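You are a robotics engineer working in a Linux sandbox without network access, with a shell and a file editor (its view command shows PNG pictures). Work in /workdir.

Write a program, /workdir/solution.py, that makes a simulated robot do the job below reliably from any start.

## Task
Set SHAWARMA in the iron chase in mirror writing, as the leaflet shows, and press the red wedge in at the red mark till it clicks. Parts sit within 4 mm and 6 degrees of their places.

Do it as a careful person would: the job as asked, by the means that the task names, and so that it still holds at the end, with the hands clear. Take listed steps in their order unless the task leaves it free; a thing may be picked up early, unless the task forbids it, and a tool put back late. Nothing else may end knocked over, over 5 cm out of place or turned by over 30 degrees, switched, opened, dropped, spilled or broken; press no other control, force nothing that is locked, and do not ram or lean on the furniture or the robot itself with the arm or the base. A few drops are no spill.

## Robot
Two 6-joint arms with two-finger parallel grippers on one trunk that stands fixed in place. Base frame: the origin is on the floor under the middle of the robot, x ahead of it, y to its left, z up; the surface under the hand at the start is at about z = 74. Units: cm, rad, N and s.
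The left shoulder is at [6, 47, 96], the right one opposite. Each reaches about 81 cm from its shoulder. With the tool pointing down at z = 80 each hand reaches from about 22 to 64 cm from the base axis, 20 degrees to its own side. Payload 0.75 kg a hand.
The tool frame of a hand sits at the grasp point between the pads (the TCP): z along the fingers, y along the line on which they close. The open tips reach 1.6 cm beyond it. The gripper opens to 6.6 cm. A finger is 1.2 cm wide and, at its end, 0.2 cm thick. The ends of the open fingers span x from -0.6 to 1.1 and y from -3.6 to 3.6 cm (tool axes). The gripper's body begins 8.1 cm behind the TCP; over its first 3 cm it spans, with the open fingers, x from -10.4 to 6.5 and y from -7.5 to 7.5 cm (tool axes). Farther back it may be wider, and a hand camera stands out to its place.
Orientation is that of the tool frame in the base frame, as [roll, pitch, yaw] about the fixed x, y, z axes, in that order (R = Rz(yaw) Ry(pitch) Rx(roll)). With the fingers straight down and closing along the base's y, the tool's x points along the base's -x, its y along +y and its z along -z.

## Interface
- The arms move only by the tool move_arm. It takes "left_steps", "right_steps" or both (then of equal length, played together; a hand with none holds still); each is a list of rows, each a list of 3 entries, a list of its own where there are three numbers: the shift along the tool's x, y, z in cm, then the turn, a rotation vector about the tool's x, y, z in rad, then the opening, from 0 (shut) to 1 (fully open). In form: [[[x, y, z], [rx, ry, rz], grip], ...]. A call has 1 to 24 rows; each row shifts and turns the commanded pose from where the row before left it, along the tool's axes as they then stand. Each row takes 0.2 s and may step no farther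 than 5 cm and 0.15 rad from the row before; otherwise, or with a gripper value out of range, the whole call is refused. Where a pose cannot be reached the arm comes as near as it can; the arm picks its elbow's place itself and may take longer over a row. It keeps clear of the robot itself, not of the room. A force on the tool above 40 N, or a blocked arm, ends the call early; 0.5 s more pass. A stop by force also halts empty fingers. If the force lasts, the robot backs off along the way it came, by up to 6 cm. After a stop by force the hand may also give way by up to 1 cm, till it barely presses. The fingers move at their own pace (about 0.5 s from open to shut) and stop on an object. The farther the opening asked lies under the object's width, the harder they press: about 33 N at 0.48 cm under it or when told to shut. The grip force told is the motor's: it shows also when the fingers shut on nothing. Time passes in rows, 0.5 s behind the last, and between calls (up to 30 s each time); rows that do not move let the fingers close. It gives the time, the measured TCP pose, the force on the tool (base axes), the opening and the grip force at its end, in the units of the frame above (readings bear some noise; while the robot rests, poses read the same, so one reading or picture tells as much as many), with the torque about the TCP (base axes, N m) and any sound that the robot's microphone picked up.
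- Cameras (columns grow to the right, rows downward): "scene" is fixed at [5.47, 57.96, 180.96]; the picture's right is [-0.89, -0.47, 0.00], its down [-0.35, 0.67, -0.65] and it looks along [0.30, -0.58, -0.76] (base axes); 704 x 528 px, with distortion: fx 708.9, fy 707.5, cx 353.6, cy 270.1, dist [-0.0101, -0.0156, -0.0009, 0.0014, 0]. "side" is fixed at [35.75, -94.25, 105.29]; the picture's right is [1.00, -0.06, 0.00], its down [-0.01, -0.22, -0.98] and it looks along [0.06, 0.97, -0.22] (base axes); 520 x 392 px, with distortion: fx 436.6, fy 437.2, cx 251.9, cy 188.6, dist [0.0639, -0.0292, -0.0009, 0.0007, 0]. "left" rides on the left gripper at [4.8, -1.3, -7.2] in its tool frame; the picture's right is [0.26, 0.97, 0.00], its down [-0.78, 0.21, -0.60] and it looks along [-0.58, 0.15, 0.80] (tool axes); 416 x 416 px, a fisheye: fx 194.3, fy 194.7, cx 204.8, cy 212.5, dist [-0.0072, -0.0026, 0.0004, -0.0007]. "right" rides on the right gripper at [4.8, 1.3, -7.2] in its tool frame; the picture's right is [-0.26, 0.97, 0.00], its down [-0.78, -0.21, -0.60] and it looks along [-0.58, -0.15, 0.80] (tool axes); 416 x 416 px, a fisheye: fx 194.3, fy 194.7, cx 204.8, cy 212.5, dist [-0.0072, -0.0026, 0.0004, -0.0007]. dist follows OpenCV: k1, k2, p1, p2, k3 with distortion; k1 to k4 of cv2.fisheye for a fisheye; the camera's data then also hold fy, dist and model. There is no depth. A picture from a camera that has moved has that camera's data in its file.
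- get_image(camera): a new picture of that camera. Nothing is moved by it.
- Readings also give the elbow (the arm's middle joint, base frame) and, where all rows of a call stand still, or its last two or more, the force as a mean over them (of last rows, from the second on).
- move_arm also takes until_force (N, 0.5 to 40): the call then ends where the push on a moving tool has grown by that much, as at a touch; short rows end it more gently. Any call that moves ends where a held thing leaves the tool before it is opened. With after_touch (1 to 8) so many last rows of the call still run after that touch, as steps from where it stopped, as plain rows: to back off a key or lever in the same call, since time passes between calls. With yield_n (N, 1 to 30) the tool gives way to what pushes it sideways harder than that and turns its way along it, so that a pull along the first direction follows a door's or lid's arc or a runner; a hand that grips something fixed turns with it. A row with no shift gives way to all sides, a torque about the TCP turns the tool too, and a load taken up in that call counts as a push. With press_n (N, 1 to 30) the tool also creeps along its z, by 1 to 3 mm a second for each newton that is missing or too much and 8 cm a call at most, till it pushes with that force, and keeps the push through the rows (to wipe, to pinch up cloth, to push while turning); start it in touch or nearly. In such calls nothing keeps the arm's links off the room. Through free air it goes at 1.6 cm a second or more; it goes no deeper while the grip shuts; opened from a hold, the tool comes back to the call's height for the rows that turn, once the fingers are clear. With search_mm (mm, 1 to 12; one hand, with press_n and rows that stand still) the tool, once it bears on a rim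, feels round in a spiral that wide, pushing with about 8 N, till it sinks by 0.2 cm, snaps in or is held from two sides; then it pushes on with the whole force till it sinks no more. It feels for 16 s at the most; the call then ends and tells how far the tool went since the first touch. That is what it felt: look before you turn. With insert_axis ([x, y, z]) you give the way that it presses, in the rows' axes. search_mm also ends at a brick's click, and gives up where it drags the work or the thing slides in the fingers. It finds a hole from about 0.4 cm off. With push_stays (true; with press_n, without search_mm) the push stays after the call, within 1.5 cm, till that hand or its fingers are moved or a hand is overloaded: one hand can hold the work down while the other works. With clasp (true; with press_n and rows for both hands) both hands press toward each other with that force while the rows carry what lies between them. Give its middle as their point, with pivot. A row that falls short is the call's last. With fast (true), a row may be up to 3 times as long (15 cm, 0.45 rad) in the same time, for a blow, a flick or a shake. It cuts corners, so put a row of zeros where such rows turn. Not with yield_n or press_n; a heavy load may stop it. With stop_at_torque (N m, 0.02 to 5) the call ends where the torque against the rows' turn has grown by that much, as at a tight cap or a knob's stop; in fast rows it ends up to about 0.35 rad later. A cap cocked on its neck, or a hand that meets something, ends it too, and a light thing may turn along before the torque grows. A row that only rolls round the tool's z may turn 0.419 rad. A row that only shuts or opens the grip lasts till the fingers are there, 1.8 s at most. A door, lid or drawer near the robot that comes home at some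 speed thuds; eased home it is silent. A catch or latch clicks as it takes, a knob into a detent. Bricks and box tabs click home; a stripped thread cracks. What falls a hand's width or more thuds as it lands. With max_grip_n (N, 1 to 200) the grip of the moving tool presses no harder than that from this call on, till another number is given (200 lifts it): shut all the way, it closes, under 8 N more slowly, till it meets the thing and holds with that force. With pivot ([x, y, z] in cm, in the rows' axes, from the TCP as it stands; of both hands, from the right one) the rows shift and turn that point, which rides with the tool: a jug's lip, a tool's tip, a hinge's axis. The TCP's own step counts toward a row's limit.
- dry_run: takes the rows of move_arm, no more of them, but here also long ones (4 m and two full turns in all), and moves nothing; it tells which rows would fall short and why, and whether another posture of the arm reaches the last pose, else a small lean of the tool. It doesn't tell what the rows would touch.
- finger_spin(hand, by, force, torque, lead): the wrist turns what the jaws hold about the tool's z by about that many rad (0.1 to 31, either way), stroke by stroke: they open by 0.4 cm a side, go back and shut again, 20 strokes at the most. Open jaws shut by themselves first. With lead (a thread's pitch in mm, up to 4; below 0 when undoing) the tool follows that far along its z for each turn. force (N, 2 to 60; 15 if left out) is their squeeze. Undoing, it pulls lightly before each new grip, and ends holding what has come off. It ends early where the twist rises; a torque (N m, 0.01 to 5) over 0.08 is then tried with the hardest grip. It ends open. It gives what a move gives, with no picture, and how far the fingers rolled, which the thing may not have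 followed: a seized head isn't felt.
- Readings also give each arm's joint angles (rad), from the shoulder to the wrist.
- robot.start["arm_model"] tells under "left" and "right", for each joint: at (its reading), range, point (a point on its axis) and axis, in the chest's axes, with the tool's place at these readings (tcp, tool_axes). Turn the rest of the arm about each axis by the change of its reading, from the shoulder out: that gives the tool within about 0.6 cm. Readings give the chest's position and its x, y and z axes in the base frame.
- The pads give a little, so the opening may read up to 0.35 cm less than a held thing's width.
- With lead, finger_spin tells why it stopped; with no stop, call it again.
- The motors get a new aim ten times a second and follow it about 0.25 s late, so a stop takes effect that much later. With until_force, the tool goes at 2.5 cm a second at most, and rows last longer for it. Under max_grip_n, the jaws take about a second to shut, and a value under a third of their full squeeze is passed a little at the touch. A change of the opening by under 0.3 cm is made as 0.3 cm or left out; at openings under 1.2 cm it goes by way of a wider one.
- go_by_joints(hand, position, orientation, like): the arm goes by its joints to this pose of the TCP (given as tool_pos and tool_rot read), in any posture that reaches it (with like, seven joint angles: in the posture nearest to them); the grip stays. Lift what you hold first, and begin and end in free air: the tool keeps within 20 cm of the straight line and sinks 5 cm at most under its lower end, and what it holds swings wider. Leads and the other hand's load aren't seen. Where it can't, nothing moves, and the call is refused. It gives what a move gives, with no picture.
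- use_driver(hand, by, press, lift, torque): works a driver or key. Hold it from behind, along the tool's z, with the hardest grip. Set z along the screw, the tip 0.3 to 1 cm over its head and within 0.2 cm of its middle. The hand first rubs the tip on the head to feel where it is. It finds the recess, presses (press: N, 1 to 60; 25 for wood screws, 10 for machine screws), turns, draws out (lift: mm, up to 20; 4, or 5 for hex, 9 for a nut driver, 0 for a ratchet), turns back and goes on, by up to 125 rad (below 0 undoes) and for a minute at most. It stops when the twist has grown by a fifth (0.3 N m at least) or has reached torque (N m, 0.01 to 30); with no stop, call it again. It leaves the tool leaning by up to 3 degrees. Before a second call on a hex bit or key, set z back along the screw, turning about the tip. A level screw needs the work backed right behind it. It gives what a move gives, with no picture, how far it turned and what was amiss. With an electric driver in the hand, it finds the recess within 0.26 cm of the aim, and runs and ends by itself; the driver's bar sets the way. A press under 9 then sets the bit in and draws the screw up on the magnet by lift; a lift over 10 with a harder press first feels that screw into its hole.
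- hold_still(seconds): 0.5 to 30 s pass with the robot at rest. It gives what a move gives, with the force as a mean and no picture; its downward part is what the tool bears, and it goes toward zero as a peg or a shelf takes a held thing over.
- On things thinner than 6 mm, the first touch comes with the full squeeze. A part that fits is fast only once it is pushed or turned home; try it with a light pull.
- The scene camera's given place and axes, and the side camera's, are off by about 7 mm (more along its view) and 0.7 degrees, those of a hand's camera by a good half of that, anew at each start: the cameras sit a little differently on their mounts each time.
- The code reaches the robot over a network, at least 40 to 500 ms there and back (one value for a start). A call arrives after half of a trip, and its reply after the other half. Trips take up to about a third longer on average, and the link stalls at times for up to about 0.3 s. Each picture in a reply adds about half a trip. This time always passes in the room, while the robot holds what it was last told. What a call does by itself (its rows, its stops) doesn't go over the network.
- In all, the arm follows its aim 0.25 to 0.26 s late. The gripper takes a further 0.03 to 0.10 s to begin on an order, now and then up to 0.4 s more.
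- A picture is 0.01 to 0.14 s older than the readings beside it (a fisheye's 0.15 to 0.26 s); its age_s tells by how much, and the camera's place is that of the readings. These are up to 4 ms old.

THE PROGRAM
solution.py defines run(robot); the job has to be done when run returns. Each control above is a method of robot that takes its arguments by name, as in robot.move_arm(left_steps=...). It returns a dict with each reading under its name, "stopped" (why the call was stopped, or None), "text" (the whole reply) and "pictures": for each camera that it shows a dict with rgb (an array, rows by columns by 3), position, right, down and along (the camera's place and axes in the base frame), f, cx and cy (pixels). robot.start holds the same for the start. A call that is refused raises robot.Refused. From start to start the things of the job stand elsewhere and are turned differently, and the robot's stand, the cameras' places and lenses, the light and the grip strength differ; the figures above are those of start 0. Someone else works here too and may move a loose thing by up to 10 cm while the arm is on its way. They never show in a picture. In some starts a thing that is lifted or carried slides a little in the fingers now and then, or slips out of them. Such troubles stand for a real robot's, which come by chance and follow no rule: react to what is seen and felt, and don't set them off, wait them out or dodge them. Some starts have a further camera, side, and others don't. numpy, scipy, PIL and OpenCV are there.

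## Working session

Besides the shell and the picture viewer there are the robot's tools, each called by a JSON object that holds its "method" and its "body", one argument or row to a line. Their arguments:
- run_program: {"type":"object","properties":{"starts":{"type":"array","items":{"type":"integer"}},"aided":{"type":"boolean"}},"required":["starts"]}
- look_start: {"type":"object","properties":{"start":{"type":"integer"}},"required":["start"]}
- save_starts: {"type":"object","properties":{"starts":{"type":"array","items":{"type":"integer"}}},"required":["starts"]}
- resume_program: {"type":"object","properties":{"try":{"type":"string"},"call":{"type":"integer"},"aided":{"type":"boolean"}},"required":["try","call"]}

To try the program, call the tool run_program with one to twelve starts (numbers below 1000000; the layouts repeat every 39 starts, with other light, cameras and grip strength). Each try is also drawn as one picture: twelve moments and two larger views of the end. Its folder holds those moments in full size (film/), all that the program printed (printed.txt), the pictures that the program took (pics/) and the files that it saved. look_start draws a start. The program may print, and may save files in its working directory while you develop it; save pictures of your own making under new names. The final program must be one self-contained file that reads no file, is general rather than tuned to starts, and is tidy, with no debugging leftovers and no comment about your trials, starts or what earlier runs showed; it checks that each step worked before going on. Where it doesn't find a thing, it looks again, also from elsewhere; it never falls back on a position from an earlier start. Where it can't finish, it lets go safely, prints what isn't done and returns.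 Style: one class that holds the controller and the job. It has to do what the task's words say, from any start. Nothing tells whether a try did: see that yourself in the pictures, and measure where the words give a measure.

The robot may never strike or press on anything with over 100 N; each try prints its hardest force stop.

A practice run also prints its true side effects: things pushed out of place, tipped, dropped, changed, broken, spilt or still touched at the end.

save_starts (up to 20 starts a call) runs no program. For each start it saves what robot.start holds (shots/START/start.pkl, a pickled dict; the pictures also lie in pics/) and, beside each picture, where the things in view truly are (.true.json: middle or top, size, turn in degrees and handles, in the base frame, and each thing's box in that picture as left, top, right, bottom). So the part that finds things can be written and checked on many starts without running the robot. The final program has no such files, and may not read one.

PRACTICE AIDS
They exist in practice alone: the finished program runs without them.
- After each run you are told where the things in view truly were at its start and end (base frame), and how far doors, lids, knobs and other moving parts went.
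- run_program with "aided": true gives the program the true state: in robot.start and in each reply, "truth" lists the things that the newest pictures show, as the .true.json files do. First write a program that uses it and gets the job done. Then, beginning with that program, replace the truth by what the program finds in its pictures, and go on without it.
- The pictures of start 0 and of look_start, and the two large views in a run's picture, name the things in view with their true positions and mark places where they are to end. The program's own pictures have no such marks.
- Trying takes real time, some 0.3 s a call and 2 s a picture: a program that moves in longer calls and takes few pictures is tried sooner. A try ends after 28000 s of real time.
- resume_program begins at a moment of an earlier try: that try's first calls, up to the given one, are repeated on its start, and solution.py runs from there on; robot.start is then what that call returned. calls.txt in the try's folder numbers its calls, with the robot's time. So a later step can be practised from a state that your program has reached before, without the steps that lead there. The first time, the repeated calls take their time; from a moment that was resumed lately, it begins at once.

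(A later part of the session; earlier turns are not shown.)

```bash
cd /workdir; sed -n 420,900p solution.py
```

```text
    return np.log(colours + 6) @ np.float32([1, 0, -0.5])


def likeness(views, letter, T):
    """How much a block's face is like its letter, up to 1, in the views that show it; else None."""
    points = square(15, 0.12).reshape(-1, 3) + Z * (BODY + RELIEF) / 2
    ink, on_face = face_pattern(letter, points[:, :2], 0.07)
    scores = []
    for view in views:
        seen, facing = on_face & shows(view, carry(T, points)), unit((inverse(T) @ view.pose)[:3, 3] - Z * BODY / 2)[2]
        if seen.sum() > 0.7 * on_face.sum() and facing > LEGIBLE:
            both = np.c_[woodiness(sample(view.image, project(view, carry(T, points[seen])))), -ink[seen]]
            shading = points[seen] @ np.linalg.lstsq(points[seen], both, rcond=None)[0]
            scores.append((np.dot(*unit((both - shading).T)), facing))
    return np.average([s for s, _ in scores], weights=[w for _, w in scores]) if scores else None


def track(views, kind, guess, spread=spread_of(0.5, 0.5, 0.5, 0.15, 0.15, 0.15)):
    """The part as it fits the views best near the guess, flat if that fits as well. A score over SURE confirms it."""
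    shape, scale = part_shape(kind), views[-1].focal[0] / norm(guess[:3, 3] - views[-1].pose[:3, 3])
    play = scale * np.sqrt(spread[:3, :3].max())
    fit = free = align(views, shape, guess, spread, [int(share * play) + 2 for share in (0.7, 0.35, 0.15, 0)])
    level = settled(kind, free.pose)
    off, upward = twist_between(free.pose, level), abs(level[2, :3]) > 0.7
    if norm(off[:3]) < 0.8 and norm(off[3:]) < 0.27:
        spread = spread_of(*np.where(upward, 0.06, 0.5), *np.where(upward, 0.15, 0.005))
        flat = align(views, shape, level, spread, (int(0.3 * scale) + 2, 3, 2, 2))
        if flat.found > 0.85 * free.found and abs(flat.pose[2, 3] - level[2, 3]) < 0.35:
            fit = flat
    support = align(views, shape, fit.pose, spread_of(*[0.1] * 3, *[0.02] * 3), (3, 2), lenience=0.2).support
    reading = likeness(views, kind, fit.pose) if kind in STROKES else None
    score = 1.12 * support if reading is None else reading
    return Record(kind=kind, pose=fit.pose, score=score, support=support, read=reading is not None, scale=scale,
                  flat=fit is not free, likely=score > SURE or score > 0.6 and support > 0.53, examined=False)


def merit(part):
    return part.score + 0.5 * min(part.support, 0.75) + 0.04 * part.flat - (part.kind in BLANKS)


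def best_of(parts):
    sure = [part for part in parts if part.score > SURE and part.support > 0.45 and part.read == (part.kind in STROKES)]
    return max(sure, key=merit, default=None)


def ink_spots(colours, valid, points):
    """The middles of dark strokes on bright wood."""
    green = cv2.GaussianBlur(colours[..., 1], None, 0.7)
    disc = cv2.getStructuringElement(cv2.MORPH_ELLIPSE, (13, 13))
    around = cv2.morphologyEx(green, cv2.MORPH_CLOSE, disc)
    u, v = hues(colours)
    wood = cv2.blur(np.float32((v > 0.15) & (u > -0.04) | (green > 235)), (13, 13))
    ink = np.clip((0.72 - green / (around + 1)) * 5, 0, 1) * valid * (wood > 0.12) * (u < 0.4)
    density = cv2.GaussianBlur(np.float32(ink), None, 8)
    spots = []
    for row, column in np.argwhere((density == cv2.dilate(density, np.ones((21, 21)))) & (density > 0.13)):
        window = np.s_[max(row - 28, 0):row + 29, max(column - 28, 0):column + 29]
        spot = points[row, column]
        for _ in range(2):
            weight = ink[window] * (norm(points[window] - spot) < 2.1)
            spot = np.tensordot(weight, points[window]) / weight.sum()
        spots.append(spot)
    return spots


@lru_cache
def letter_bank():
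    """Every letter at every turn as a small pattern, with the mask of its face."""
    spins = np.arange(36) * np.pi / 18
    points = square(12, 0.2).reshape(-1, 3) @ turn(2, spins)
    ink, masks = map(np.vstack, zip(*(face_pattern(letter, points[..., :2], 0.13) for letter in STROKES)))
    patterns = unit(masks * ((ink * masks).sum(1, keepdims=True) / masks.sum(1, keepdims=True) - ink))
    return list(product(STROKES, spins)), np.float32(patterns.T), np.float32(masks.T)


def read_letter(view, spot):
    """The block, flat, leaning or on its side, whose letter the view shows toward the spot; or None."""
    names, patterns, masks = letter_bank()
    eye, guesses = view.pose[:3, 3], []
    light = cv2.GaussianBlur(woodiness(view.image), None, 0.1 * view.focal[0] / norm(spot - eye))
    for tilt, ways, rise in ((0, 1, BODY), (0.5, 6, 2.6), (1.05, 8, 2.0), (np.pi / 2, 16, 1.2)):
        middle = spot + (eye - spot) * (ground(spot) + rise - spot[2]) / (eye - spot)[2]
        for R in turn(2, np.arange(ways) * 2 * np.pi / ways) @ turn(1, tilt):
            if R[:, 2] @ unit(eye - spot) > 0.3:
                patch = sample(light, project(view, square(17, 0.2) @ R.T + middle))
                windows = np.lib.stride_tricks.sliding_window_view(patch - patch.mean(), (25, 25)).reshape(121, -1)
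                variation = windows ** 2 @ masks - (windows @ masks) ** 2 / masks.sum(0)
                scores = windows @ patterns / np.sqrt(variation + 1e-3 * masks.sum(0))
                for first in range(0, len(names), 36):
                    at, i = np.unravel_index(scores[:, first:first + 36].argmax(), (121, 36))
                    letter, spin = names[first + i]
                    on_plane = pose(turn(2, spin), square(5, 0.2).reshape(-1, 3)[at] - Z * (BODY + RELIEF) / 2)
                    guesses.append((scores[at, first + i] - 0.03 * tilt, letter, pose(R, middle) @ on_plane))
    guesses.sort(key=lambda guess: -guess[0])
    least = max(0.62, guesses[0][0] - 0.12)
    return best_of(track([view], letter, T) for score, letter, T in guesses[:6] if score > least)


def patches(mask, points):
    """The outlines of those patches in a mask, seen from above at 10 px a cm, that have a part's size."""
    mask = cv2.morphologyEx(np.uint8(mask), cv2.MORPH_OPEN, np.ones((7, 7)))
    contours = cv2.findContours(mask, cv2.RETR_EXTERNAL, cv2.CHAIN_APPROX_SIMPLE)[0]
    return [points[c[:, 0, 1], c[:, 0, 0]] for c in contours
            if 300 < cv2.contourArea(c) < 2500 and cv2.minEnclosingCircle(c)[1] < 42]


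def red_patches(colours, valid, points):
    u, v = hues(colours)
    return patches((u - 0.6 * v > 0.22) & valid & ~within(MARK, points, 0.3), points)


def pale_patches(colours, valid, points):
    """Bare wood is redder than the table, and yellower than the board by an amount that depends on the light."""
    u, v = hues(cv2.GaussianBlur(colours, None, 1))
    return sum((patches(valid & (u > -0.03) & (0.7 * v - u > least), points) for least in (-0.02, 0.03, 0.08, 0.13)), [])


def fit_patch(view, kinds, patch):
    """The part of one of these kinds whose silhouette the view shows as the patch; or None."""
    eye, guesses = view.pose[:3, 3], []
    ways = turn(2, np.arange(24) * np.pi / 12)
    tips = [turn(1, a) @ turn(0, b) for a in np.arange(6) * np.pi / 8 for b in (0, 0.4, np.pi / 2)]
    turns = (ways[:, None] @ np.array(tips)).reshape(-1, 3, 3)
    extent = (patch @ ways[:, :, 0].T).max(0)
    for kind in kinds:
        vertices = part_shape(kind).vertices @ turns.transpose(0, 2, 1)
        middle = patch.mean(0) * [1, 1, 0] + (ground(patch.mean(0)) - vertices[..., 2].min(1))[:, None] * Z
        for _ in range(3):
            rays = vertices + middle[:, None] - eye
            miss = extent - ((eye + rays * (patch[0, 2] - eye[2]) / rays[..., 2:]) @ ways[:, :, 0].T).max(1)
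            middle = middle + miss @ ways[:, :, 0] / 12
        errors = norm(miss) - 0.15 * (abs(turns[:, 2]).max(1) > 0.999)
        guesses += [(errors[i], kind, pose(turns[i], middle[i])) for i in np.argsort(errors)[:16 // len(kinds)]]
    return best_of(track([view], kind, T) for error, kind, T in guesses if error < 1.6)


def ways_to_be(block, kind):
    """The poses in which a block of this kind would fill the same room as this block."""
    turns = Rotation.create_group("O").as_matrix()
    return block.pose @ pose(turns[abs(abs(turns) @ half_size(kind) - half_size(block.kind)).max(1) < 0.21])


def read_block(views, block):
    """A blank block as the letter that one of its faces shows, however dimly, or else as it is."""
    return best_of(track(views, letter, T) for letter in STROKES for T in ways_to_be(block, letter)
                   if (likeness(views, letter, T) or 0) > 0.25) or block


def find_parts(view, blanks, near=None):
    """The parts that a view shows. Blanks are blocks whose letter is hidden."""
    eye = view.pose[:3, 3]
    middle, radius = eye, min(1.4 * (eye[2] - BODY), 32)
    if near is not None:
        middle, radius = eye + (near - eye) * (BODY - eye[2]) / (near - eye)[2], 7
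    colours, valid, points = from_above(view, BODY, middle, radius, 10)
    valid &= within(BOARD, points, 14)
    parts = [read_letter(view, spot) for spot in ink_spots(colours, valid, points)]
    parts += [fit_patch(view, [WEDGE], patch) for patch in red_patches(colours, valid, points)]
    parts = sorted(filter(None, parts), key=merit, reverse=True)
    for patch in pale_patches(colours, valid, points) if blanks else []:
        if all(norm(patch.mean(0) - part.pose[:3, 3]) > 3 for part in parts):
            parts += [read_block([view], block) for block in [fit_patch(view, BLANKS, patch)] if block]
    return [part for i, part in enumerate(parts) if all(apart(part, other) > 1.6 for other in parts[:i])]


def identify(views, part):
    """What these views show where the part was; or None. A block that stays blank has its letter on a side not seen."""
    guesses = sum((find_parts(view, True, part.pose[:3, 3]) for view in views), [part])
    finds = [track(views, guess.kind, guess.pose) for guess in guesses]
    finds = [read_block(views, find) if find.kind in BLANKS else find for find in finds]
    found = best_of(other for other in finds if apart(part, other) < 2.5)
    if found and found.kind in BLANKS:
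        eyes = unit(np.array([view.pose[:3, 3] for view in views]) - found.pose[:3, 3])
        unseen = [T for T in ways_to_be(found, found.kind) if (eyes @ T[:3, 2]).max() < LEGIBLE + 0.1]
        found.pose = max(unseen, key=lambda T: T[2, 2], default=found.pose)
    return found


def apart(part, other):
    return norm(part.pose[:3, 3] - other.pose[:3, 3])


# Arms. An arm's record holds its readings, its last command and what is known of its errors: where its
# shoulder is (base), joint offsets, sag for each cm of lever, and the tool's own offset.

LAG_MIDDLE = np.array([[0, 1.75, 5.5, 0, -0.3, 0], [0, 0.456, 0, 0.4, 0.4, 0]]) / 1000
LAG_FRICTION = np.array([[2.5, 8.35, 6.5, 4, 3.5, 3.2], [0, 0.225, 0, 0, 0, 0]]) / 1000
ARM_SPREAD = spread_of(2.5, 2.5, 0.6, 0.02, 0.02, 0.06, *[0.035] * 6, *[3e-4] * 6, *[0.15] * 3, *[0.01] * 3)
ARM_DRIFT = spread_of(*[0] * 18, *[0.02] * 3, *[0.0012] * 3)
COMPLIANCE = 0.01 / np.array([100, 157, 200, 40, 40, 20])
DEAD_BAND = np.array([0.6, 1.5, 1.5, 2, 2, 4]) / 1000
REACH = 59.0
DOWN = turn(1, np.pi)
TIP = np.array([0.33, 0, 1.6])
FULL_OPENING, PLAY = 6.6, 1.1


def new_arm(name, side):
    shoulder = shift([6.0, 47.0 * side, 96.0])
    return Record(name=name, side=side, shoulder=shoulder, base=shoulder, offset=np.zeros(6), sag=np.zeros(6),
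                  tool=pose(), spread=ARM_SPREAD, mount=None, q=None, seen_at=np.zeros(6), opening=None,
                  aim=None, grip=1.0, parked=False, trim=np.zeros((2, 6)), held=None, hold=None)


def bent(arm, q):
    return q + arm.offset + arm.sag * levers(q)[:, 2]


def tool_pose(arm, q=None):
    """Where the tool truly is at these joint readings, or now."""
    return arm.base @ links(bent(arm, arm.q if q is None else q))[0] @ arm.tool


def joints_for(arm, T):
    """The joint readings at which the tool truly has this pose."""
    true = solve_joints(inverse(arm.base) @ T @ inverse(arm.tool))
    return true - arm.offset - arm.sag * levers(true - arm.offset)[:, 2]


def command(arm, q, way):
    """The pose to command so that the joints, moving this way or at rest, come to q despite weight and friction."""
    lever = -levers(q)[:, 2]
    friction = LAG_FRICTION[0] + LAG_FRICTION[1] * abs(lever)
    trim = (arm.trim[0] * (1 + way) + arm.trim[1] * (1 - way)) / 2
    return arm.shoulder @ links(q - LAG_MIDDLE[0] - LAG_MIDDLE[1] * lever + way * friction - trim)[0]


def stiffness(arm, direction):
    """The force that holds the tool 1 cm off its command in this direction."""
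    lever = levers(arm.q)
    return norm(np.linalg.solve(lever.T * COMPLIANCE @ lever, direction))


def adjoint(T):
    R = T[:3, :3]
    return np.block([[R, np.cross(np.eye(3), T[:3, 3]) @ R], [0 * R, R]])


def register(arm, view, kit):
    """Fits the view to the kit's edges and corrects the arm's errors by it. Tells how many edge points agree."""
    _, axes, points = links(bent(arm, arm.q))
    joints = adjoint(arm.base) @ np.c_[np.cross(points, axes), axes].T
    tool = tool_pose(arm)
    effect = np.c_[np.eye(6), joints, joints * levers(arm.q)[:, 2], adjoint(tool)]
    arm.spread, arm.seen_at = arm.spread + ARM_DRIFT * min(1, 0.2 + norm(arm.q - arm.seen_at)), arm.q
    spread = effect @ arm.spread @ effect.T
    view.pose = tool @ arm.mount
    fit = align([view], kit, pose(), spread, (6, 3, 2))
    if fit.support < 0.85:
        wider = align([view], kit, pose(), spread, (24, 16, 10, 6, 3, 2))
        fit = wider if wider.found > fit.found + 8 else fit
    if fit.support < 0.45:
        return 0
    gain = arm.spread @ effect.T @ np.linalg.inv(spread)
    change = gain @ twist_between(fit.pose, pose())
    arm.spread = arm.spread - gain @ (spread - np.linalg.inv(fit.weight)) @ gain.T
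    arm.base, arm.tool = from_twist(change[:6]) @ arm.base, arm.tool @ from_twist(change[18:])
    arm.offset, arm.sag = arm.offset + change[6:12], arm.sag + change[12:18]
    arm.base = from_twist(twist_between(inverse(tool) @ fit.pose, inverse(tool_pose(arm)))) @ arm.base
    view.pose = tool_pose(arm) @ arm.mount
    return fit.found


def stretch(arm, tools):
    """The way from the shoulder to the wrist."""
    return tools[..., :3, 3] - HAND * tools[..., :3, 2] - arm.base[:3, 3]


def raised(arm, T, height):
    """The pose lifted to at least this height, and drawn in as far as the arm's length asks."""
    T = shift(Z * max(0, height - T[2, 3])) @ T
    way = stretch(arm, T)
    return shift(-unit(way * [1, 1, 0]) * max(0, norm(way) - REACH)) @ T


def line(start, end, step):
    """Joint angles that take the tool along a straight line, easing in and out."""
    a, b = links(start)[0][:3, 3], links(end)[0][:3, 3]
    count = int(1.5 * max(norm(b - a) / step, norm(end - start) / 0.13)) + 2
    shares = (1 - np.cos(np.pi * np.arange(1, count + 1) / count)) / 2
    path = [start + share * (end - start) for share in shares]
    exact = solve_joints(np.array([pose(links(q)[0][:3, :3], a + share * (b - a)) for q, share in zip(path, shares)]))
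    return list(np.clip(path + (exact - path + np.pi) % (2 * np.pi) - np.pi, *JOINT_RANGE))


def rows_to(start, aims, grip):
    """Rows of move_arm that lead through these commanded poses."""
    rows = []
    for aim in aims:
        step = twist_between(start, aim)
        count = int(max(norm(step[:3]) / 4.9, norm(step[3:]) / 0.148)) + 1
        rows += [[Rotation.from_rotvec(-step[3:] * i / count).apply(step[:3] / count).tolist(),
                  (step[3:] / count).tolist(), grip] for i in range(count)]
        start = aim
    return rows


# Room to move

MAP_SCALE, MAP_CORNER, MAP_SIZE = 5, np.array([-60.0, -90.0]), (900, 600)
LEAFLET_SLOPE, LEAFLET_HALF, LEAFLET_HEIGHT = 1.98, 21.5, 27.0
MANNERS = [Record(back=back, roll=roll, cost=cost) for back, roll, cost in (
    (0.15, 0, 0), (0.5, 0, 4), (0.75, 0, 12), (0.3, 0.3, 16), (0.3, -0.3, 16), (0.3, 0.5, 24), (0.3, -0.5, 24))]
PLATFORM = np.array([[-30.0, -62.0, 0.0], [18.0, 62.0, 84.0]])


def hand_points(opening):
    """Points on the fingers and points on the rest of the hand, in the tool's frame."""
    lower, upper = np.array(FINGER[0][:4]), np.array(FINGER[0])[[7, 6, 4, 5]]
    finger = np.vstack([lower + share * (upper - lower) for share in (0, 0.15, 0.35, 0.65, 1)]) + Y * opening / 2
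    body = [[-10.4, 2.6, -9.4], [-7, 2.6, -8.1], [-3, 7.5, -8.1], [3, 7.5, -8.1], [6.5, 3.2, -7.2], [6.5, 0, -7.2],
            [-10.4, 0, -9.4], [3, 2.9 + opening / 2, -5], [-10.4, 2.6, -14], [5, 5, -20], [-5, 5, -20]]
    return [np.vstack([points, points * np.array([1, -1, 1])]) for points in (finger, body)]


def height_map(parts, chase, leaflet, robot_frame):
    """The height of all that is in the way, as it is and widened by a margin."""
    def paint(vertices):
        mask = np.zeros(MAP_SIZE, np.uint8)
        cv2.fillConvexPoly(mask, cv2.convexHull(np.int32(((vertices[:, :2] - MAP_CORNER) * MAP_SCALE).round())), 1)
        heights[mask > 0] = np.maximum(heights[mask > 0], vertices[:, 2].max())

    cells = np.dstack(np.indices(MAP_SIZE)[::-1]) / MAP_SCALE + MAP_CORNER
    depth, across = np.moveaxis((cells - leaflet[:2, 3]) @ leaflet[:2, :2], -1, 0)
    heights = np.float32(TABLE + np.clip(depth * LEAFLET_SLOPE, 0, LEAFLET_HEIGHT) * (abs(across) < LEAFLET_HALF))
    for vertices in (corners(BOARD), carry(chase, corners(CHASE)), carry(robot_frame, corners(PLATFORM))):
        paint(vertices)
    for part in parts:
        paint(carry(part.pose, part_shape(part.kind).vertices) + RELIEF * Z)
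    return [cv2.dilate(heights, cv2.getStructuringElement(cv2.MORPH_ELLIPSE, (size, size))) for size in (3, 7, 15)]


def headroom(heights, tools, points):
    """How high the lowest of the tool's points is over what lies under it."""
    points = carry(tools, points)
    cells = np.clip(((points[..., :2] - MAP_CORNER) * MAP_SCALE).round().astype(int), 0, np.array(MAP_SIZE[::-1]) - 1)
    return (points[..., 2] - heights[cells[..., 1], cells[..., 0]]).min(-1)


def at_platform(T, points):
    """Whether any of the points, carried into the robot's frame, is at the robot's own platform."""
    return (carry(T, points) < PLATFORM[1] + [0.7, np.inf, 1.5]).all(-1).any(-1)


def near_robot(arm, q, opening):
    """Whether the robot, going by these joint readings, would keep its hand off its platform."""
    return at_platform(arm.shoulder @ links(q)[0], np.vstack(hand_points(opening)))


def effort(arm, tools, opening, room):
    """How awkward each of these tool poses is; infinite where it is out of reach or touches something."""
    cost = np.full(tools.shape[:-2], np.inf)
    near = (tools[..., 2, 2] < -0.6) & (norm(stretch(arm, tools)) < REACH)
    tools = tools[near]
    q = solve_joints(inverse(arm.base) @ tools @ inverse(arm.tool)) - arm.offset
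    slack = np.minimum(q - JOINT_RANGE[0], JOINT_RANGE[1] - q).min(-1)
    fingers, body = hand_points(opening)
    free = (headroom(room[0], tools, fingers) > 0.1) & (headroom(room[1], tools, body) > 0.6)
    free &= (slack > 0.1) & (q[:, 4] > 0.35) & ~near_robot(arm, q, opening)
    tight = 2 * (headroom(room[1], tools, fingers) < 0.1) + 2 * (headroom(room[2], tools, body) < 1.5)
    strain = np.interp(norm(stretch(arm, tools)), [53, 55, 56.5, REACH], [0, 0.2, 1, 9])
    lean = np.arccos(-tools[:, 2, 2].clip(-1))
    cost[near] = np.where(free, strain + (lean / 0.55) ** 2 + tight + (slack < 0.25), np.inf)
    return cost


@lru_cache
def grasps(kind, back, roll=0.0):
    """Tool poses in a part's frame by closing axis (x, y), angle round it and side; the tips end back from its middle."""
    turns = np.array([[[turn(2, onto) @ turn(1, angle) @ turn(2, side) @ turn(0, roll) for side in (0, np.pi)]
                       for angle in np.arange(72) * np.pi / 36] for onto in (np.pi / 2, 0)])
    return pose(turns, Z * (0.15 if kind == WEDGE else 0)) @ shift(-TIP - back * Z)


def grasp_efforts(arms, kind, poses, room, manner=MANNERS[0]):
    """The effort of each grasp on a part, by arm, pose of the part, closing axis, angle and side."""
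    tools = np.array(poses)[:, None, None, None] @ grasps(kind, manner.back, manner.roll)
    return np.array([np.stack([effort(arm, tools[:, axis], 2 * half_size(kind)[axis] + PLAY, room) + 0.5 * (axis == 0)
                               for axis in (0, 1)], 1) for arm in arms]) + manner.cost


def leaning(yaws):
    """Turns of a tool that points down or leans any way."""
    leans = [turn(2, way) @ turn(1, tilt) @ turn(2, -way)
             for tilt in np.arange(1, 9) * 0.1 for way in np.arange(16) * np.pi / 8]
    return np.array([lean @ turn(2, yaw) @ DOWN for lean in [np.eye(3)] + leans for yaw in yaws])


ORDER = [*WORD, WEDGE]
CRUISE = 8.5
GAP, WEDGE_GAP = 0.8, -0.05
ENTERED = RIM - FLOOR - 0.3
SAME_WHEN_TURNED = ("S", "H", WEDGE)


class Typesetter:
    """The controller of both arms and the job."""

    def __init__(self, robot):
        self.robot = robot
        self.arms = [new_arm("left", 1), new_arm("right", -1)]
        self.parts, self.row = [], []
        self.chase, self.leaflet = pose(), shift([BOARD[1, 0] + 3, 0, TABLE])
        self.kit = kit_shape(self.chase)
        self.lost_at, self.clicked, self.failures = np.zeros(3), False, 0
        self.note(robot.start)
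        for arm in self.arms:
            arm.aim = command(arm, arm.q, 0)

    # Moving

    def note(self, reply):
        """Takes in the readings, and the sounds of the wedge as it clicks home or pops out."""
        heard = str(reply.get("heard"))
        if ("snap" in heard or "click" in heard) != ("pop" in heard):
            self.clicked = "pop" not in heard
        for arm in self.arms:
            R = Rotation.from_euler("xyz", reply[arm.name + "_tool_rot"]).as_matrix()
            arm.q = solve_joints(inverse(arm.shoulder) @ pose(R, reply[arm.name + "_tool_pos"]))
            arm.opening = reply[arm.name + "_opening"]

    def jump(self, arm, aim):
        """Commands a pose in the robot's frame outright, so that the command is known."""
        self.note(self.robot.go_by_joints(hand=arm.name, position=aim[:3, 3].tolist(),
                                          orientation=Rotation.from_matrix(aim[:3, :3]).as_euler("xyz").tolist()))
        arm.aim = aim

    def send(self, arm, aims):
        """Plays commanded poses; raises InterruptedError where the robot stops on the way or falls short."""
        rows = rows_to(arm.aim, aims, arm.grip)
        arm.aim = aims[-1]
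        for first in range(0, len(rows), 24):
            reply = self.robot.move_arm(**{arm.name + "_steps": rows[first:first + 24]})
            self.note(reply)
            if reply["stopped"]:
                arm.aim = arm.shoulder @ links(arm.q)[0]
                raise InterruptedError(reply["stopped"])
            if "out of reach" in reply["text"]:
                arm.aim = command(arm, arm.q, 0)
                raise InterruptedError(f"the {arm.name} arm falls short")

    def follow(self, arm, path, free=True):
        """Leads the joints along a path and leaves them at rest. A move through free air teaches their friction."""
        aims, last, way, run = [], arm.q, np.zeros(6), np.zeros(6)
        for q in path:
            step = np.where(abs(q - last) > DEAD_BAND, q - last, 0)
            run = np.where(step * way < 0, 0, run) + abs(step)
            way, last = np.where(step, np.sign(step), way), last + step
            aims.append(command(arm, q, way))
        self.send(arm, aims + [aims[-1], command(arm, path[-1], 0)])
        if free:
            arm.trim += 0.4 * np.array([way > 0, way < 0]) * (run > 0.01) * np.clip(arm.q - path[-1], -0.01, 0.01)

    def glide(self, arm, T, step=1.5, free=True):
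        """Moves the tool straight to a pose. Tells how far from it the tool ends."""
        if norm(stretch(arm, T)) > REACH + 1.2:
            raise InterruptedError(f"the {arm.name} arm is too short")
        self.follow(arm, line(arm.q, joints_for(arm, T), step), free)
        return tool_pose(arm)[:3, 3] - T[:3, 3]

    def travel(self, arm, T):
        """Takes the tool up, across as low as is safe, and down to a pose, with the other arm out of the way."""
        for other in self.arms:
            if other is not arm and not other.parked:
                self.park(other)
        room, body = self.room(arm), hand_points(arm.opening)[1]
        for height in CRUISE + 3 * np.arange(6):
            tops = [raised(arm, end, height) for end in (tool_pose(arm), T)]
            stations = [arm.q] + [joints_for(arm, station) for station in tops + [T]]
            up, across, down = (line(a, b, step) if norm(a - b) > 0.01 else [b]
                                for a, b, step in zip(stations, stations[1:], (2.5, 4.0, 2.5)))
            tools = np.array([tool_pose(arm, q) for q in across])
            if headroom(room[2], tools, body).min() > 2 and not near_robot(arm, np.array(across), FULL_OPENING).any():
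                break
        arm.parked = False
        self.follow(arm, up + across + down)

    def park(self, arm):
        self.travel(arm, robot_frame(arm) @ parking(arm))
        arm.parked = True
```

```bash
cd /workdir; sed -n 900,1406p solution.py
```

```text
    def set_opening(self, arm, opening, wait=True):
        arm.grip = float(np.clip(opening / FULL_OPENING, 0, 1))
        if wait:
            self.send(arm, [arm.aim] * 3)

    def room(self, arm, without=None):
        others = [part for part in self.parts + self.row if part is not without]
        return height_map(others, self.chase, self.leaflet, robot_frame(arm))

    # Looking

    def snap(self, arm):
        """A picture from this hand, with the fingers masked. The first one also finds the camera's mount."""
        view = make_view(self.robot.get_image(camera=arm.name)["pictures"][arm.name])
        if arm.mount is None:
            view.pose = inverse(arm.shoulder @ links(arm.q)[0]) @ view.pose
            spread = adjoint(view.pose) @ spread_of(0.25, 0.25, 0.6, 0.006, 0.006, 0.006) @ adjoint(view.pose).T
            fit = align([view], finger_shape(arm.opening), pose(), spread, (20, 14, 10, 6, 4, 3, 2))
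            if fit.support < 0.8:
                return None
            arm.mount = inverse(fit.pose) @ view.pose
        view.pose = arm.mount
        for side, piece in product((-1, 1), FINGER):
            cover(view, (piece + Y * arm.opening / 2) * [1, side, 1])
        view.pose = tool_pose(arm) @ arm.mount
        return view

    def look(self, arm):
        """A picture from this hand, placed in the kit's frame."""
        view = self.snap(arm)
        clear = view.clear.copy()
        if arm.held:
            cover(view, carry(tool_pose(arm) @ arm.hold, part_shape(arm.held.kind).vertices))
        register(arm, view, self.kit)
        view.clear = clear
        return view

    def meet_kit(self, arm):
        """Finds the kit from high above and ties the arm's frame to it."""
        for x, y, tilt in ((40, 6, 0.25), (34, 0, 0.1), (44, 20, 0.35), (36, 30, 0.2)):
            self.jump(arm, pose(turn(1, -tilt) @ DOWN, [x, y * arm.side, 102]))
            self.send(arm, [command(arm, arm.q, 0)] * 2)
            arm.base, arm.spread, arm.parked = arm.shoulder, ARM_SPREAD, False
            view = self.snap(arm)
            if view:
                arm.base = inverse(locate_kit(view)) @ arm.base
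                if register(arm, view, self.kit) > 130:
                    return view
        raise RuntimeError("the board with the chase is not found")

    def view_from(self, target, toward=Z, distance=17, yaws=np.arange(12) * np.pi / 6, arms=None):
        """Looks at a point from as near to this direction as an arm gets with ease."""
        turns, options = leaning(yaws), []
        for arm, angle in product(arms or self.arms, (0.15, 0.6) if toward[2] < 0.9 else (0.15,)):
            back = -turns @ unit(np.array([-np.tan(angle), -arm.mount[1, 3] * angle / 4, 1]))
            tools = pose(turns, target + distance * back - turns @ arm.mount[:3, 3])
            cost = effort(arm, tools, FULL_OPENING, self.room(arm)) + 25 * norm(back - toward) ** 2 + 2 * arm.parked
            sight_lines = np.linspace(target, target + distance * back, 10, axis=1)
            cost[(tools[:, 2, 3] < 6.5) | at_platform(inverse(robot_frame(arm)), sight_lines)] = np.inf
            options.append((cost.min(), arm, tools[cost.argmin()]))
        cost, arm, tool = min(options, key=lambda option: option[0])
        if cost == np.inf:
            return None
        if not arm.held:
            self.set_opening(arm, FULL_OPENING, wait=False)
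        self.travel(arm, tool)
        return self.look(arm)

    def survey(self):
        """Finds the kit, the leaflet and the loose parts."""
        for arm in self.arms:
            self.jump(arm, shift(4 * Z) @ parking(arm))
            arm.parked = True
        best = 0.3
        for arm in self.arms:
            views = [self.meet_kit(arm)]
            for x, y in ((-11, 9), (7, 9), (7, 27), (-11, 27)):
                leaflet, score = locate_leaflet(views[-1])
                if score > best:
                    self.leaflet, best = leaflet, score
                views += filter(None, [self.view_from(np.array([x, y * arm.side, 0]), Z, 26, [0], [arm])])
            for view in views[1:]:
                self.notice(view)
            if arm is self.arms[0]:
                self.park(arm)

    def is_loose(self, part):
        """Whether a find can be a loose part, rather than a set letter or a drawing on the leaflet."""
        middle = part.pose[:3, 3]
        return ((inverse(self.leaflet) @ part.pose)[0, 3] < 0.5 and TABLE < middle[2] < 6
                and all(apart(part, other) > (2.8 if other.kind == part.kind else 1.6) for other in self.row))

    def keep(self, part):
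        """Enters a part among the loose ones in place of whatever was known there."""
        if part.flat:
            part.pose = settled(part.kind, part.pose)
        self.parts = [other for other in self.parts if apart(part, other) > 1.8] + [part]

    def forget(self, part):
        self.parts = [other for other in self.parts if other is not part]
        self.lost_at = part.pose[:3, 3]

    def notice(self, view, blanks=False):
        """Brings the list of loose parts up to date with a view."""
        found = [part for part in find_parts(view, blanks) if self.is_loose(part)]
        for part in self.parts:
            again = track([view], part.kind, part.pose)
            whole = shows(view, carry(part.pose, 1.2 * part_shape(part.kind).vertices)).all()
            plain = whole and again.scale > min(0.8 * part.scale, 9)
            twins = [other for other in found if apart(part, other) < 2.2]
            found = [other for other in found if apart(part, other) >= 2.2]
            if twins and (plain or part.kind in BLANKS) and (merit(twins[0]) > merit(again) + 0.02 or again.score < 0.6):
                self.forget(part)
                found += twins
            elif plain and again.score < 0.5:
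                self.forget(part)
            elif plain and again.score > SURE and again.scale > part.scale and not part.examined:
                found.append(again)
        for part in found:
            self.keep(part)

    def examine(self, part):
        """Looks at a part from its sides, to be sure of its letter and its pose."""
        middle = part.pose[:3, 3]
        sides = [sign * axis for axis in part.pose[:3, [2, 0]].T if abs(axis[2]) < 0.72 for sign in (1, -1)]
        views = list(filter(None, (self.view_from(middle, unit(unit(side * [1, 1, 0]) + 1.1 * Z)) for side in sides)))
        self.forget(part)
        found = views and identify(views, part)
        if found and self.is_loose(found):
            found.examined = True
            self.keep(found)

    def find(self, kind):
        """The next loose part of this kind, or a blank block that may be it. Looks round while one is missing."""
        places = [np.array([x, y, 0.0]) for x in (-16, -1, 14) for y in (-34, -17, 0, 17, 34)] + [self.lost_at * [1, 1, 0]]
        places.sort(key=lambda place: norm(place - self.lost_at))
        sights = [(place, yaws) for yaws in ([0], [-1.5, 1.5]) for place in places]
        wanted = ORDER[len(self.row):].count(kind)
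        for _ in range(60):
            fitting = sorted((part for part in self.parts if part.kind == kind),
                             key=lambda part: (not self.on_chase(part), norm(part.pose[:3, 3] - self.lost_at)))
            blanks = [part for part in self.parts if part.kind in BLANKS and kind != WEDGE and len(fitting) < wanted]
            doubtful = [part for part in fitting[:1] + blanks
                        if not (part.examined or part.kind == kind and part.flat and part.pose[2, 2] > 0.9)]
            if doubtful:
                self.examine(doubtful[0])
            elif len(fitting + blanks) < wanted and sights:
                view = self.view_from(sights[0][0], Z, 23, sights.pop(0)[1])
                if view:
                    self.notice(view, blanks=kind != WEDGE)
            elif fitting + blanks:
                return (blanks + fitting)[0]
        raise RuntimeError(f"no loose {kind} is found")

    def spot(self, view, part):
        """A known part as a view shows it, with the faces of the other set letters left out."""
        view = Record(**{**vars(view), "clear": view.clear.copy()})
        for other in self.row:
            if other is not part:
                cover(view, carry(other.pose, corners([half_size(other.kind) * [-1, -1, 1], half_size(other.kind)])))
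        return track([view], part.kind, part.pose, spread_of(*[0.5] * 3, *[0.04 if part.examined else 0.15] * 3))

    def follow_chase(self, view, guess, play):
        """Keeps up with a chase that has shifted, and with the letters in it. Tells whether it is seen."""
        spread = spread_of(play, play / 2, 1e-3, 1e-4, 1e-4, play / 20)
        fit = align([view], chase_shape(), guess, spread, (int(6 + 8 * play), 5, 3, 2))
        seen = fit.found > 30 and fit.support > 0.45
        if seen:
            for part in self.row:
                part.pose = fit.pose @ inverse(self.chase) @ part.pose
            self.chase, self.kit = fit.pose, kit_shape(fit.pose)
        return seen

    def find_chase(self, arm):
        """Looks for the chase from high above."""
        for yaw in (0, 1.5, -1.5):
            view = self.view_from(self.chase[:3, 3], Z, 26, [yaw], [arm])
            if view and self.follow_chase(view, locate_chase(view), 1.0):
                return
        raise InterruptedError("the chase is not seen")

    def on_chase(self, part):
        return within(CHANNEL, (inverse(self.chase) @ part.pose)[:3, 3], 1.0)

    def seats(self, index):
        """The right poses of a part in the chase: a letter against the row, the wedge at the red mark."""
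        kind, end = ORDER[index], CHANNEL[0, 1] + sum(WIDTH[kind] for kind in ORDER[:index])
        middle = CHANNEL[1, 1] - 0.05 - WIDTH[kind] / 2 if kind == WEDGE else end + WIDTH[kind] / 2
        yaws = np.array([-1, 1] if kind in SAME_WHEN_TURNED else [-1]) * np.pi / 2
        return self.chase @ pose(turn(2, yaws), [0, middle, FLOOR + BODY / 2])

    def sits(self, part, index):
        """Whether a part is seen in its seat. For the wedge a rough match does, as its click is the proof."""
        distance, angle = (0.6, 0.25) if part.kind == WEDGE else (0.35, 0.09)
        offs = [twist_between(seat, part.pose) for seat in self.seats(index)]
        return part.likely and any(norm(off[:3]) < distance and norm(off[3:]) < angle for off in offs)

    def check_row(self):
        """Looks the row over and cuts it back to the first letter that no view shows in its seat."""
        view = None
        for index, part in enumerate(self.row[:len(WORD)]):
            yaws = [1.5, -1.5, 0]
            while not (view and self.sits(self.spot(view, part), index)):
                if not yaws:
                    self.parts += self.row[index + 1:]
                    self.row, self.lost_at = self.row[:index], part.pose[:3, 3]
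                    return
                view = self.view_from(part.pose[:3, 3] * [1, 0.7, 1], Z, 18, [yaws.pop()])

    # Planning

    def rests(self, part, room):
        """Poses in which the part can be put down on free board, where the arms work with ease."""
        places = square(15, 2.0).reshape(-1, 3)
        places = places[within(BOARD, places, -3)]
        space = sum(headroom(room[2], shift(places), turn(2, np.arange(12) * np.pi / 6) @ X * radius) > -0.1
                    for radius in (0, 1.2, 2.2, 3.5, 5))
        places, space = places[space >= 3], space[space >= 3]
        homes = carry(robot_frame(self.arms[0]), [[x, y, TABLE_HEIGHT] for x, y in
                                                  ((30, 0), (34, -6), (34, 6), (33, -18), (33, 18), (43, -24), (43, 24))])
        places = places[np.unique([np.argsort(norm(places - home) - 4 * space)[:2] for home in homes])]
        lying = settled(part.kind, part.pose)[:3, :3]
        ways = [np.eye(3)] + [lying] * int(lying[2, 2] < 0.5) + [turn(1, np.pi / 2)] * int(lying[2, 2] < -0.5)
        return np.array([shift(place) @ pose(turn(2, yaw) @ way, -Z * (part_shape(part.kind).vertices @ way[2]).min())
                         for place in places for way in ways for yaw in np.arange(12) * np.pi / 6])

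    def plan(self, part):
        """The first step of the easiest way to the seat: arm, grasp, and the tool's pose at a rest if one is needed.

        A part that is not yet due goes to a rest. The more often it has failed, the more the grasp is varied.
        """
        room, seats = self.room(self.arms[0], without=part), shift(0.8 * Z) @ self.seats(len(self.row))
        picking = np.array([grasp_efforts(self.arms, part.kind, [part.pose], room, manner) for manner in MANNERS])
        seating = grasp_efforts(self.arms, part.kind, seats, room)
        seating[:, :, 0] = np.inf
        onward = seating + (0 if part.kind == ORDER[len(self.row)] else np.inf)
        if (picking + onward).min() > 7 or self.failures > 1:
            rests = self.rests(part, room)
            leaving = grasp_efforts(self.arms, part.kind, rests, room)
            tippings = np.arange(-4, 5) * (part.kind != WEDGE)
            arrivals = np.array([np.roll(leaving, -steps, 3) + 0.6 * abs(steps) for steps in tippings])
            remaining = seating.min(1, keepdims=True)
            for _ in range(3):
                resting = arrivals.min(0) + 6 + (leaving + remaining).min((0, 2, 3, 4), keepdims=True)
                remaining = np.minimum(remaining, resting.min(1, keepdims=True))
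            onward = np.concatenate([onward, resting], 1)
        total = picking + onward + 0.5 * np.reshape([arm.parked for arm in self.arms], (2, 1, 1, 1, 1))
        variation = np.random.default_rng(self.failures).random((len(MANNERS), 2, 1, 2, 1, 2))
        total += 2 * max(0, self.failures - 1) * variation
        if total.min() == np.inf:
            self.forget(part)
            raise InterruptedError(f"no grasp reaches the {part.kind}")
        manner, hand, goal, axis, angle, side = np.unravel_index(total.argmin(), total.shape)
        manner = MANNERS[manner]
        holds = grasps(part.kind, manner.back)[axis, :, side]
        step = Record(arm=self.arms[hand], grasp=grasps(part.kind, manner.back, manner.roll)[axis, angle, side],
                      hold=inverse(holds[angle]), span=2 * half_size(part.kind)[axis], seat=goal, rest=None)
        if goal >= len(seats):
            angle += tippings[arrivals[:, hand, goal - len(seats), axis, angle, side].argmin()]
            step.rest = rests[goal - len(seats)] @ holds[angle % len(holds)]
        return step

    # Handling. A step that fails raises InterruptedError.

    def pick(self, part, step):
        """Takes the part after two last looks at it."""
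        arm, across = step.arm, (part.pose @ step.grasp)[:3, 1]
        up = unit(Z - across * across[2])
        above = up * ((part_shape(part.kind).vertices @ part.pose[:3, :3].T @ up).max() + 1.0)
        self.set_opening(arm, FULL_OPENING, wait=False)
        self.travel(arm, raised(arm, shift(above + 3.5 * Z) @ part.pose @ step.grasp, 0))
        for offset in (above, 0 * Z):
            view = self.look(arm)
            seen = self.spot(view, part)
            if not seen.likely:
                self.forget(part)
                self.notice(view)
                raise InterruptedError(f"the {part.kind} is not where it was")
            if part.flat:
                seen.pose[:3, :3] = settled(part.kind, seen.pose)[:3, :3]
            part.pose = seen.pose
            self.set_opening(arm, step.span + PLAY, wait=False)
            miss = self.glide(arm, shift(offset) @ part.pose @ step.grasp, free=offset.any())
        for _ in range(2):
            if norm(miss) > 0.25:
                miss = self.glide(arm, part.pose @ step.grasp, free=False)
        if norm(miss) < 0.5:
            self.set_opening(arm, 0)
        self.forget(part)
        if not -0.5 < arm.opening - step.span < 0.25:
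            self.set_opening(arm, max(step.span, arm.opening) + PLAY)
            raise InterruptedError(f"the fingers have missed the {part.kind}")
        arm.held, arm.hold = part, step.hold

    def check_hold(self, arm, view):
        """Learns from a view how the part sits in the fingers. Tells whether it is seen there."""
        tool, across = tool_pose(arm), abs(arm.hold[1, :3]) > 0.7
        expected, down = tool @ arm.hold, unit(tool[:3, 1] * tool[2, 1] - Z)
        fits = [track([view], arm.held.kind, shift(slip * down) @ expected,
                      spread_of(*np.where(across, 0.01, play), *np.where(across, play / 4, 0.002)))
                for slip in (0, 0.35, 0.7, 1.05) for play in (0.15, 0.45)]
        seen = max(fits, key=lambda fit: merit(fit) - norm(twist_between(expected, fit.pose) * np.repeat([0.15, 2], 3)))
        if seen.likely:
            arm.hold = inverse(tool) @ seen.pose
        return seen.likely

    def let_go(self, arm):
        """Opens the hand, draws it up and gives the part as it is then seen."""
        if carry(tool_pose(arm) @ arm.hold, part_shape(arm.held.kind).vertices)[:, 2].min() > RIM:
            raise InterruptedError(f"the {arm.held.kind} is still in the air")
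        part, arm.held = arm.held, None
        part.pose, part.examined = settled(part.kind, tool_pose(arm) @ arm.hold), False
        self.lost_at = part.pose[:3, 3]
        self.set_opening(arm, arm.opening + PLAY)
        self.glide(arm, raised(arm, shift(3 * Z) @ tool_pose(arm), CRUISE))
        self.set_opening(arm, FULL_OPENING)
        return self.spot(self.look(arm), part)

    def put_down(self, arm, tool):
        """Sets the held part on the board with the tool in about this pose."""
        self.travel(arm, raised(arm, shift(3 * Z) @ tool, 0))
        self.check_hold(arm, self.look(arm))
        lowest = carry(tool @ arm.hold, part_shape(arm.held.kind).vertices)[:, 2].min()
        self.glide(arm, shift(-lowest * Z) @ tool, 1.0, free=False)
        part = self.let_go(arm)
        if part.likely:
            self.keep(part)

    def insert(self, arm, seat):
        """Lowers the held part into the channel and slides it up to the row, or the wedge up to the channel's end."""
        kind, index = arm.held.kind, len(self.row)
        gap = WEDGE_GAP if kind == WEDGE else GAP

        def tool_at(y, z):
            return shift(self.chase[:3, :3] @ [0, y, z]) @ self.seats(index)[seat] @ inverse(arm.hold)

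        def off_seat():
            return (tool_pose(arm) - tool_at(0, 0))[:3, 3] @ self.chase[:3, :3]

        for width in (0.25, 0.4, 0.55):
            self.travel(arm, raised(arm, tool_at(gap, BODY + 1.2), 0))
            view = self.look(arm)
            if not self.follow_chase(view, self.chase, 0.1):
                self.find_chase(arm)
                raise InterruptedError("the chase has moved")
            seen = self.check_hold(arm, view)
            lift = max(0, RIM - carry(tool_at(0, 0), hand_points(arm.opening)[0])[:, 2].min())
            if not seen or lift > ENTERED - 0.25:
                raise InterruptedError(f"the {kind} sits badly in the fingers")
            self.glide(arm, tool_at(gap, lift), 0.5, free=False)
            if off_seat()[2] > ENTERED:
                self.sweep(arm, tool_at(gap, lift - 0.3), off_seat()[0], width)
            if off_seat()[2] < ENTERED:
                break
        else:
            raise InterruptedError(f"the {kind} does not enter the channel")
        push = np.clip(2.5 / stiffness(arm, Y), 0.12, 0.3)
        for beyond, short in ((push, -np.inf), (1.8 * push, 0.08)):
            if off_seat()[1] * np.sign(gap) > short and not self.clicked:
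                self.glide(arm, tool_at(-beyond * np.sign(gap), lift - 0.3), 0.3, free=False)
        part = self.let_go(arm)
        if not (self.sits(part, index) or kind == WEDGE and self.clicked):
            raise InterruptedError(f"the {kind} does not sit well")
        part.pose = settled(kind, part.pose)
        self.row.append(part)

    def sweep(self, arm, tool, aside, width):
        """Leans a part lightly on the rim and turns the waist to and fro, so that the part slides into the channel."""
        rate = (arm.base[:3, :3] @ levers(arm.q)[0]) @ self.chase[:3, 0]
        swing = np.copysign(width, aside)
        shifts = np.interp(np.arange(22), [0, 7, 18, 21], [0, -aside - swing, -aside + swing, -aside])
        waist = np.outer(np.clip(shifts / rate, -0.03, 0.03), np.eye(6)[0])
        self.follow(arm, list(joints_for(arm, tool) + waist), free=False)

    def press(self, arm, tool):
        """Lands the shut fingers on the wedge and pushes down harder and harder till it clicks."""
        along, aim = self.chase[:3, 1], tool
        for _ in range(4):
            self.glide(arm, shift(Z) @ aim)
            self.glide(arm, aim, 0.5, free=False)
            landed = tool_pose(arm)[:3, 3]
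            if abs((landed - tool[:3, 3]) @ along) < 0.15:
                break
            aim = shift(0.7 * (tool[:3, 3] - landed) * [1, 1, 0]) @ aim
        resting, leaned = arm.aim, 0.0
        for force in range(4, 25, 2):
            q = solve_joints(inverse(arm.shoulder) @ resting) - force * COMPLIANCE * levers(arm.q)[:, 2]
            self.send(arm, [shift(-leaned * along @ arm.base[:3, :3]) @ arm.shoulder @ links(q)[0]] * 3)
            drift = tool_pose(arm)[:3, 3] - landed
            leaned += drift @ along
            if self.clicked or norm(drift) > 0.8:
                break
        self.send(arm, [arm.aim @ from_twist(share * twist_between(arm.aim, resting)) for share in (0.3, 0.6, 1)])
        self.glide(arm, shift(2 * Z) @ tool, free=False)

    def recover(self):
        """After a mishap: draws the working hand up, learns its command anew, and puts down what it still holds."""
        for arm in self.arms:
            if arm.parked:
                continue
            if arm.held:
                self.lost_at = tool_pose(arm)[:3, 3]
            self.glide(arm, raised(arm, shift(2 * Z) @ tool_pose(arm), CRUISE), free=False)
            self.jump(arm, arm.aim)
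            if arm.held and arm.opening > 1:
                arm.held.pose = tool_pose(arm) @ arm.hold
                room, tippings = self.room(arm), np.arange(-18, 18) * np.pi / 18
                holds = pose(turn(1, tippings) @ arm.hold[:3, :3], arm.hold[:3, 3])
                tools = self.rests(arm.held, room)[:, None] @ inverse(holds)
                costs = effort(arm, tools, arm.opening + PLAY, room) + 15 * abs(tippings)
                self.put_down(arm, tools[np.unravel_index(costs.argmin(), costs.shape)])
            arm.held = None

    # The job

    def persist(self, doing, action, tries=4):
        """Does a step of the job; after each mishap it clears up and tries again."""
        for failures in range(tries):
            self.failures = failures
            try:
                if failures:
                    self.recover()
                return action()
            except (InterruptedError, self.robot.Refused) as trouble:
                print(f"While {doing}: {trouble}")
        raise RuntimeError(f"{doing} keeps failing")

    def set_next(self):
        """Clears the chase and brings the next part to its seat, by way of rests where a single grasp does not do."""
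        kind = ORDER[len(self.row)]
        for _ in range(8):
            part = self.find(kind)
            part = next((other for other in self.parts if other.kind != kind and self.on_chase(other)), part)
            step = self.plan(part)
            self.pick(part, step)
            if step.rest is None:
                return self.insert(step.arm, step.seat)
            self.put_down(step.arm, step.rest)
        raise InterruptedError(f"the {kind} comes no nearer to its seat")

    def fill_row(self, count):
        while len(self.row) < count:
            self.persist(f"setting the {ORDER[len(self.row)]}", self.set_next, 16)

    def lock(self):
        """Presses the wedge home, if it stands in its seat and has not clicked yet."""
        if self.clicked:
            return
        wedge, seat = self.row[-1], self.seats(len(WORD))[0]
        tools = seat @ pose(leaning([-np.pi / 2, np.pi / 2]), (WEDGE_KNOB[1] - BODY / 2) * Z) @ shift(-TIP)
        costs = np.array([effort(arm, tools, 0, self.room(arm, without=wedge)) for arm in self.arms])
        if costs.min() == np.inf:
            raise RuntimeError("the wedge is out of reach")
        hand, lean = np.unravel_index(costs.argmin(), costs.shape)
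        arm = self.arms[hand]
        self.set_opening(arm, FULL_OPENING, wait=False)
        self.travel(arm, raised(arm, shift(2 * Z) @ tools[lean], 0))
        if self.sits(self.spot(self.look(arm), wedge), len(WORD)):
            self.set_opening(arm, 0)
            self.press(arm, tools[lean])

    def work(self):
        self.persist("looking round", self.survey)
        for _ in range(6):
            self.fill_row(len(WORD))
            self.persist("checking the row", self.check_row)
            if len(self.row) < len(WORD):
                continue
            self.fill_row(len(ORDER))
            self.persist("pressing the wedge", self.lock)
            self.persist("checking the row", self.check_row)
            if len(self.row) == len(ORDER):
                if self.clicked:
                    return
                self.parts.append(self.row.pop())
        raise RuntimeError("the row does not lock")

    def withdraw(self):
        """Lets go of everything and takes both hands clear."""
        self.recover()
        for arm in self.arms:
            if not arm.parked:
                self.park(arm)

    def run(self):
        try:
            self.work()
            print(f"{WORD} is set and the wedge has clicked home.")
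        except RuntimeError as trouble:
            left = ORDER[len(self.row):] + ["the press on the wedge"] * (not self.clicked)
            print(f"Stopped, as {trouble}. Not done: {', '.join(left) or 'the last check'}.")
        finally:
            with suppress(RuntimeError):
                self.persist("withdrawing", self.withdraw)


def robot_frame(arm):
    return arm.base @ inverse(arm.shoulder)


def parking(arm):
    return pose(DOWN, [31, 50 * arm.side, 98])


def run(robot):
    Typesetter(robot).run()
```

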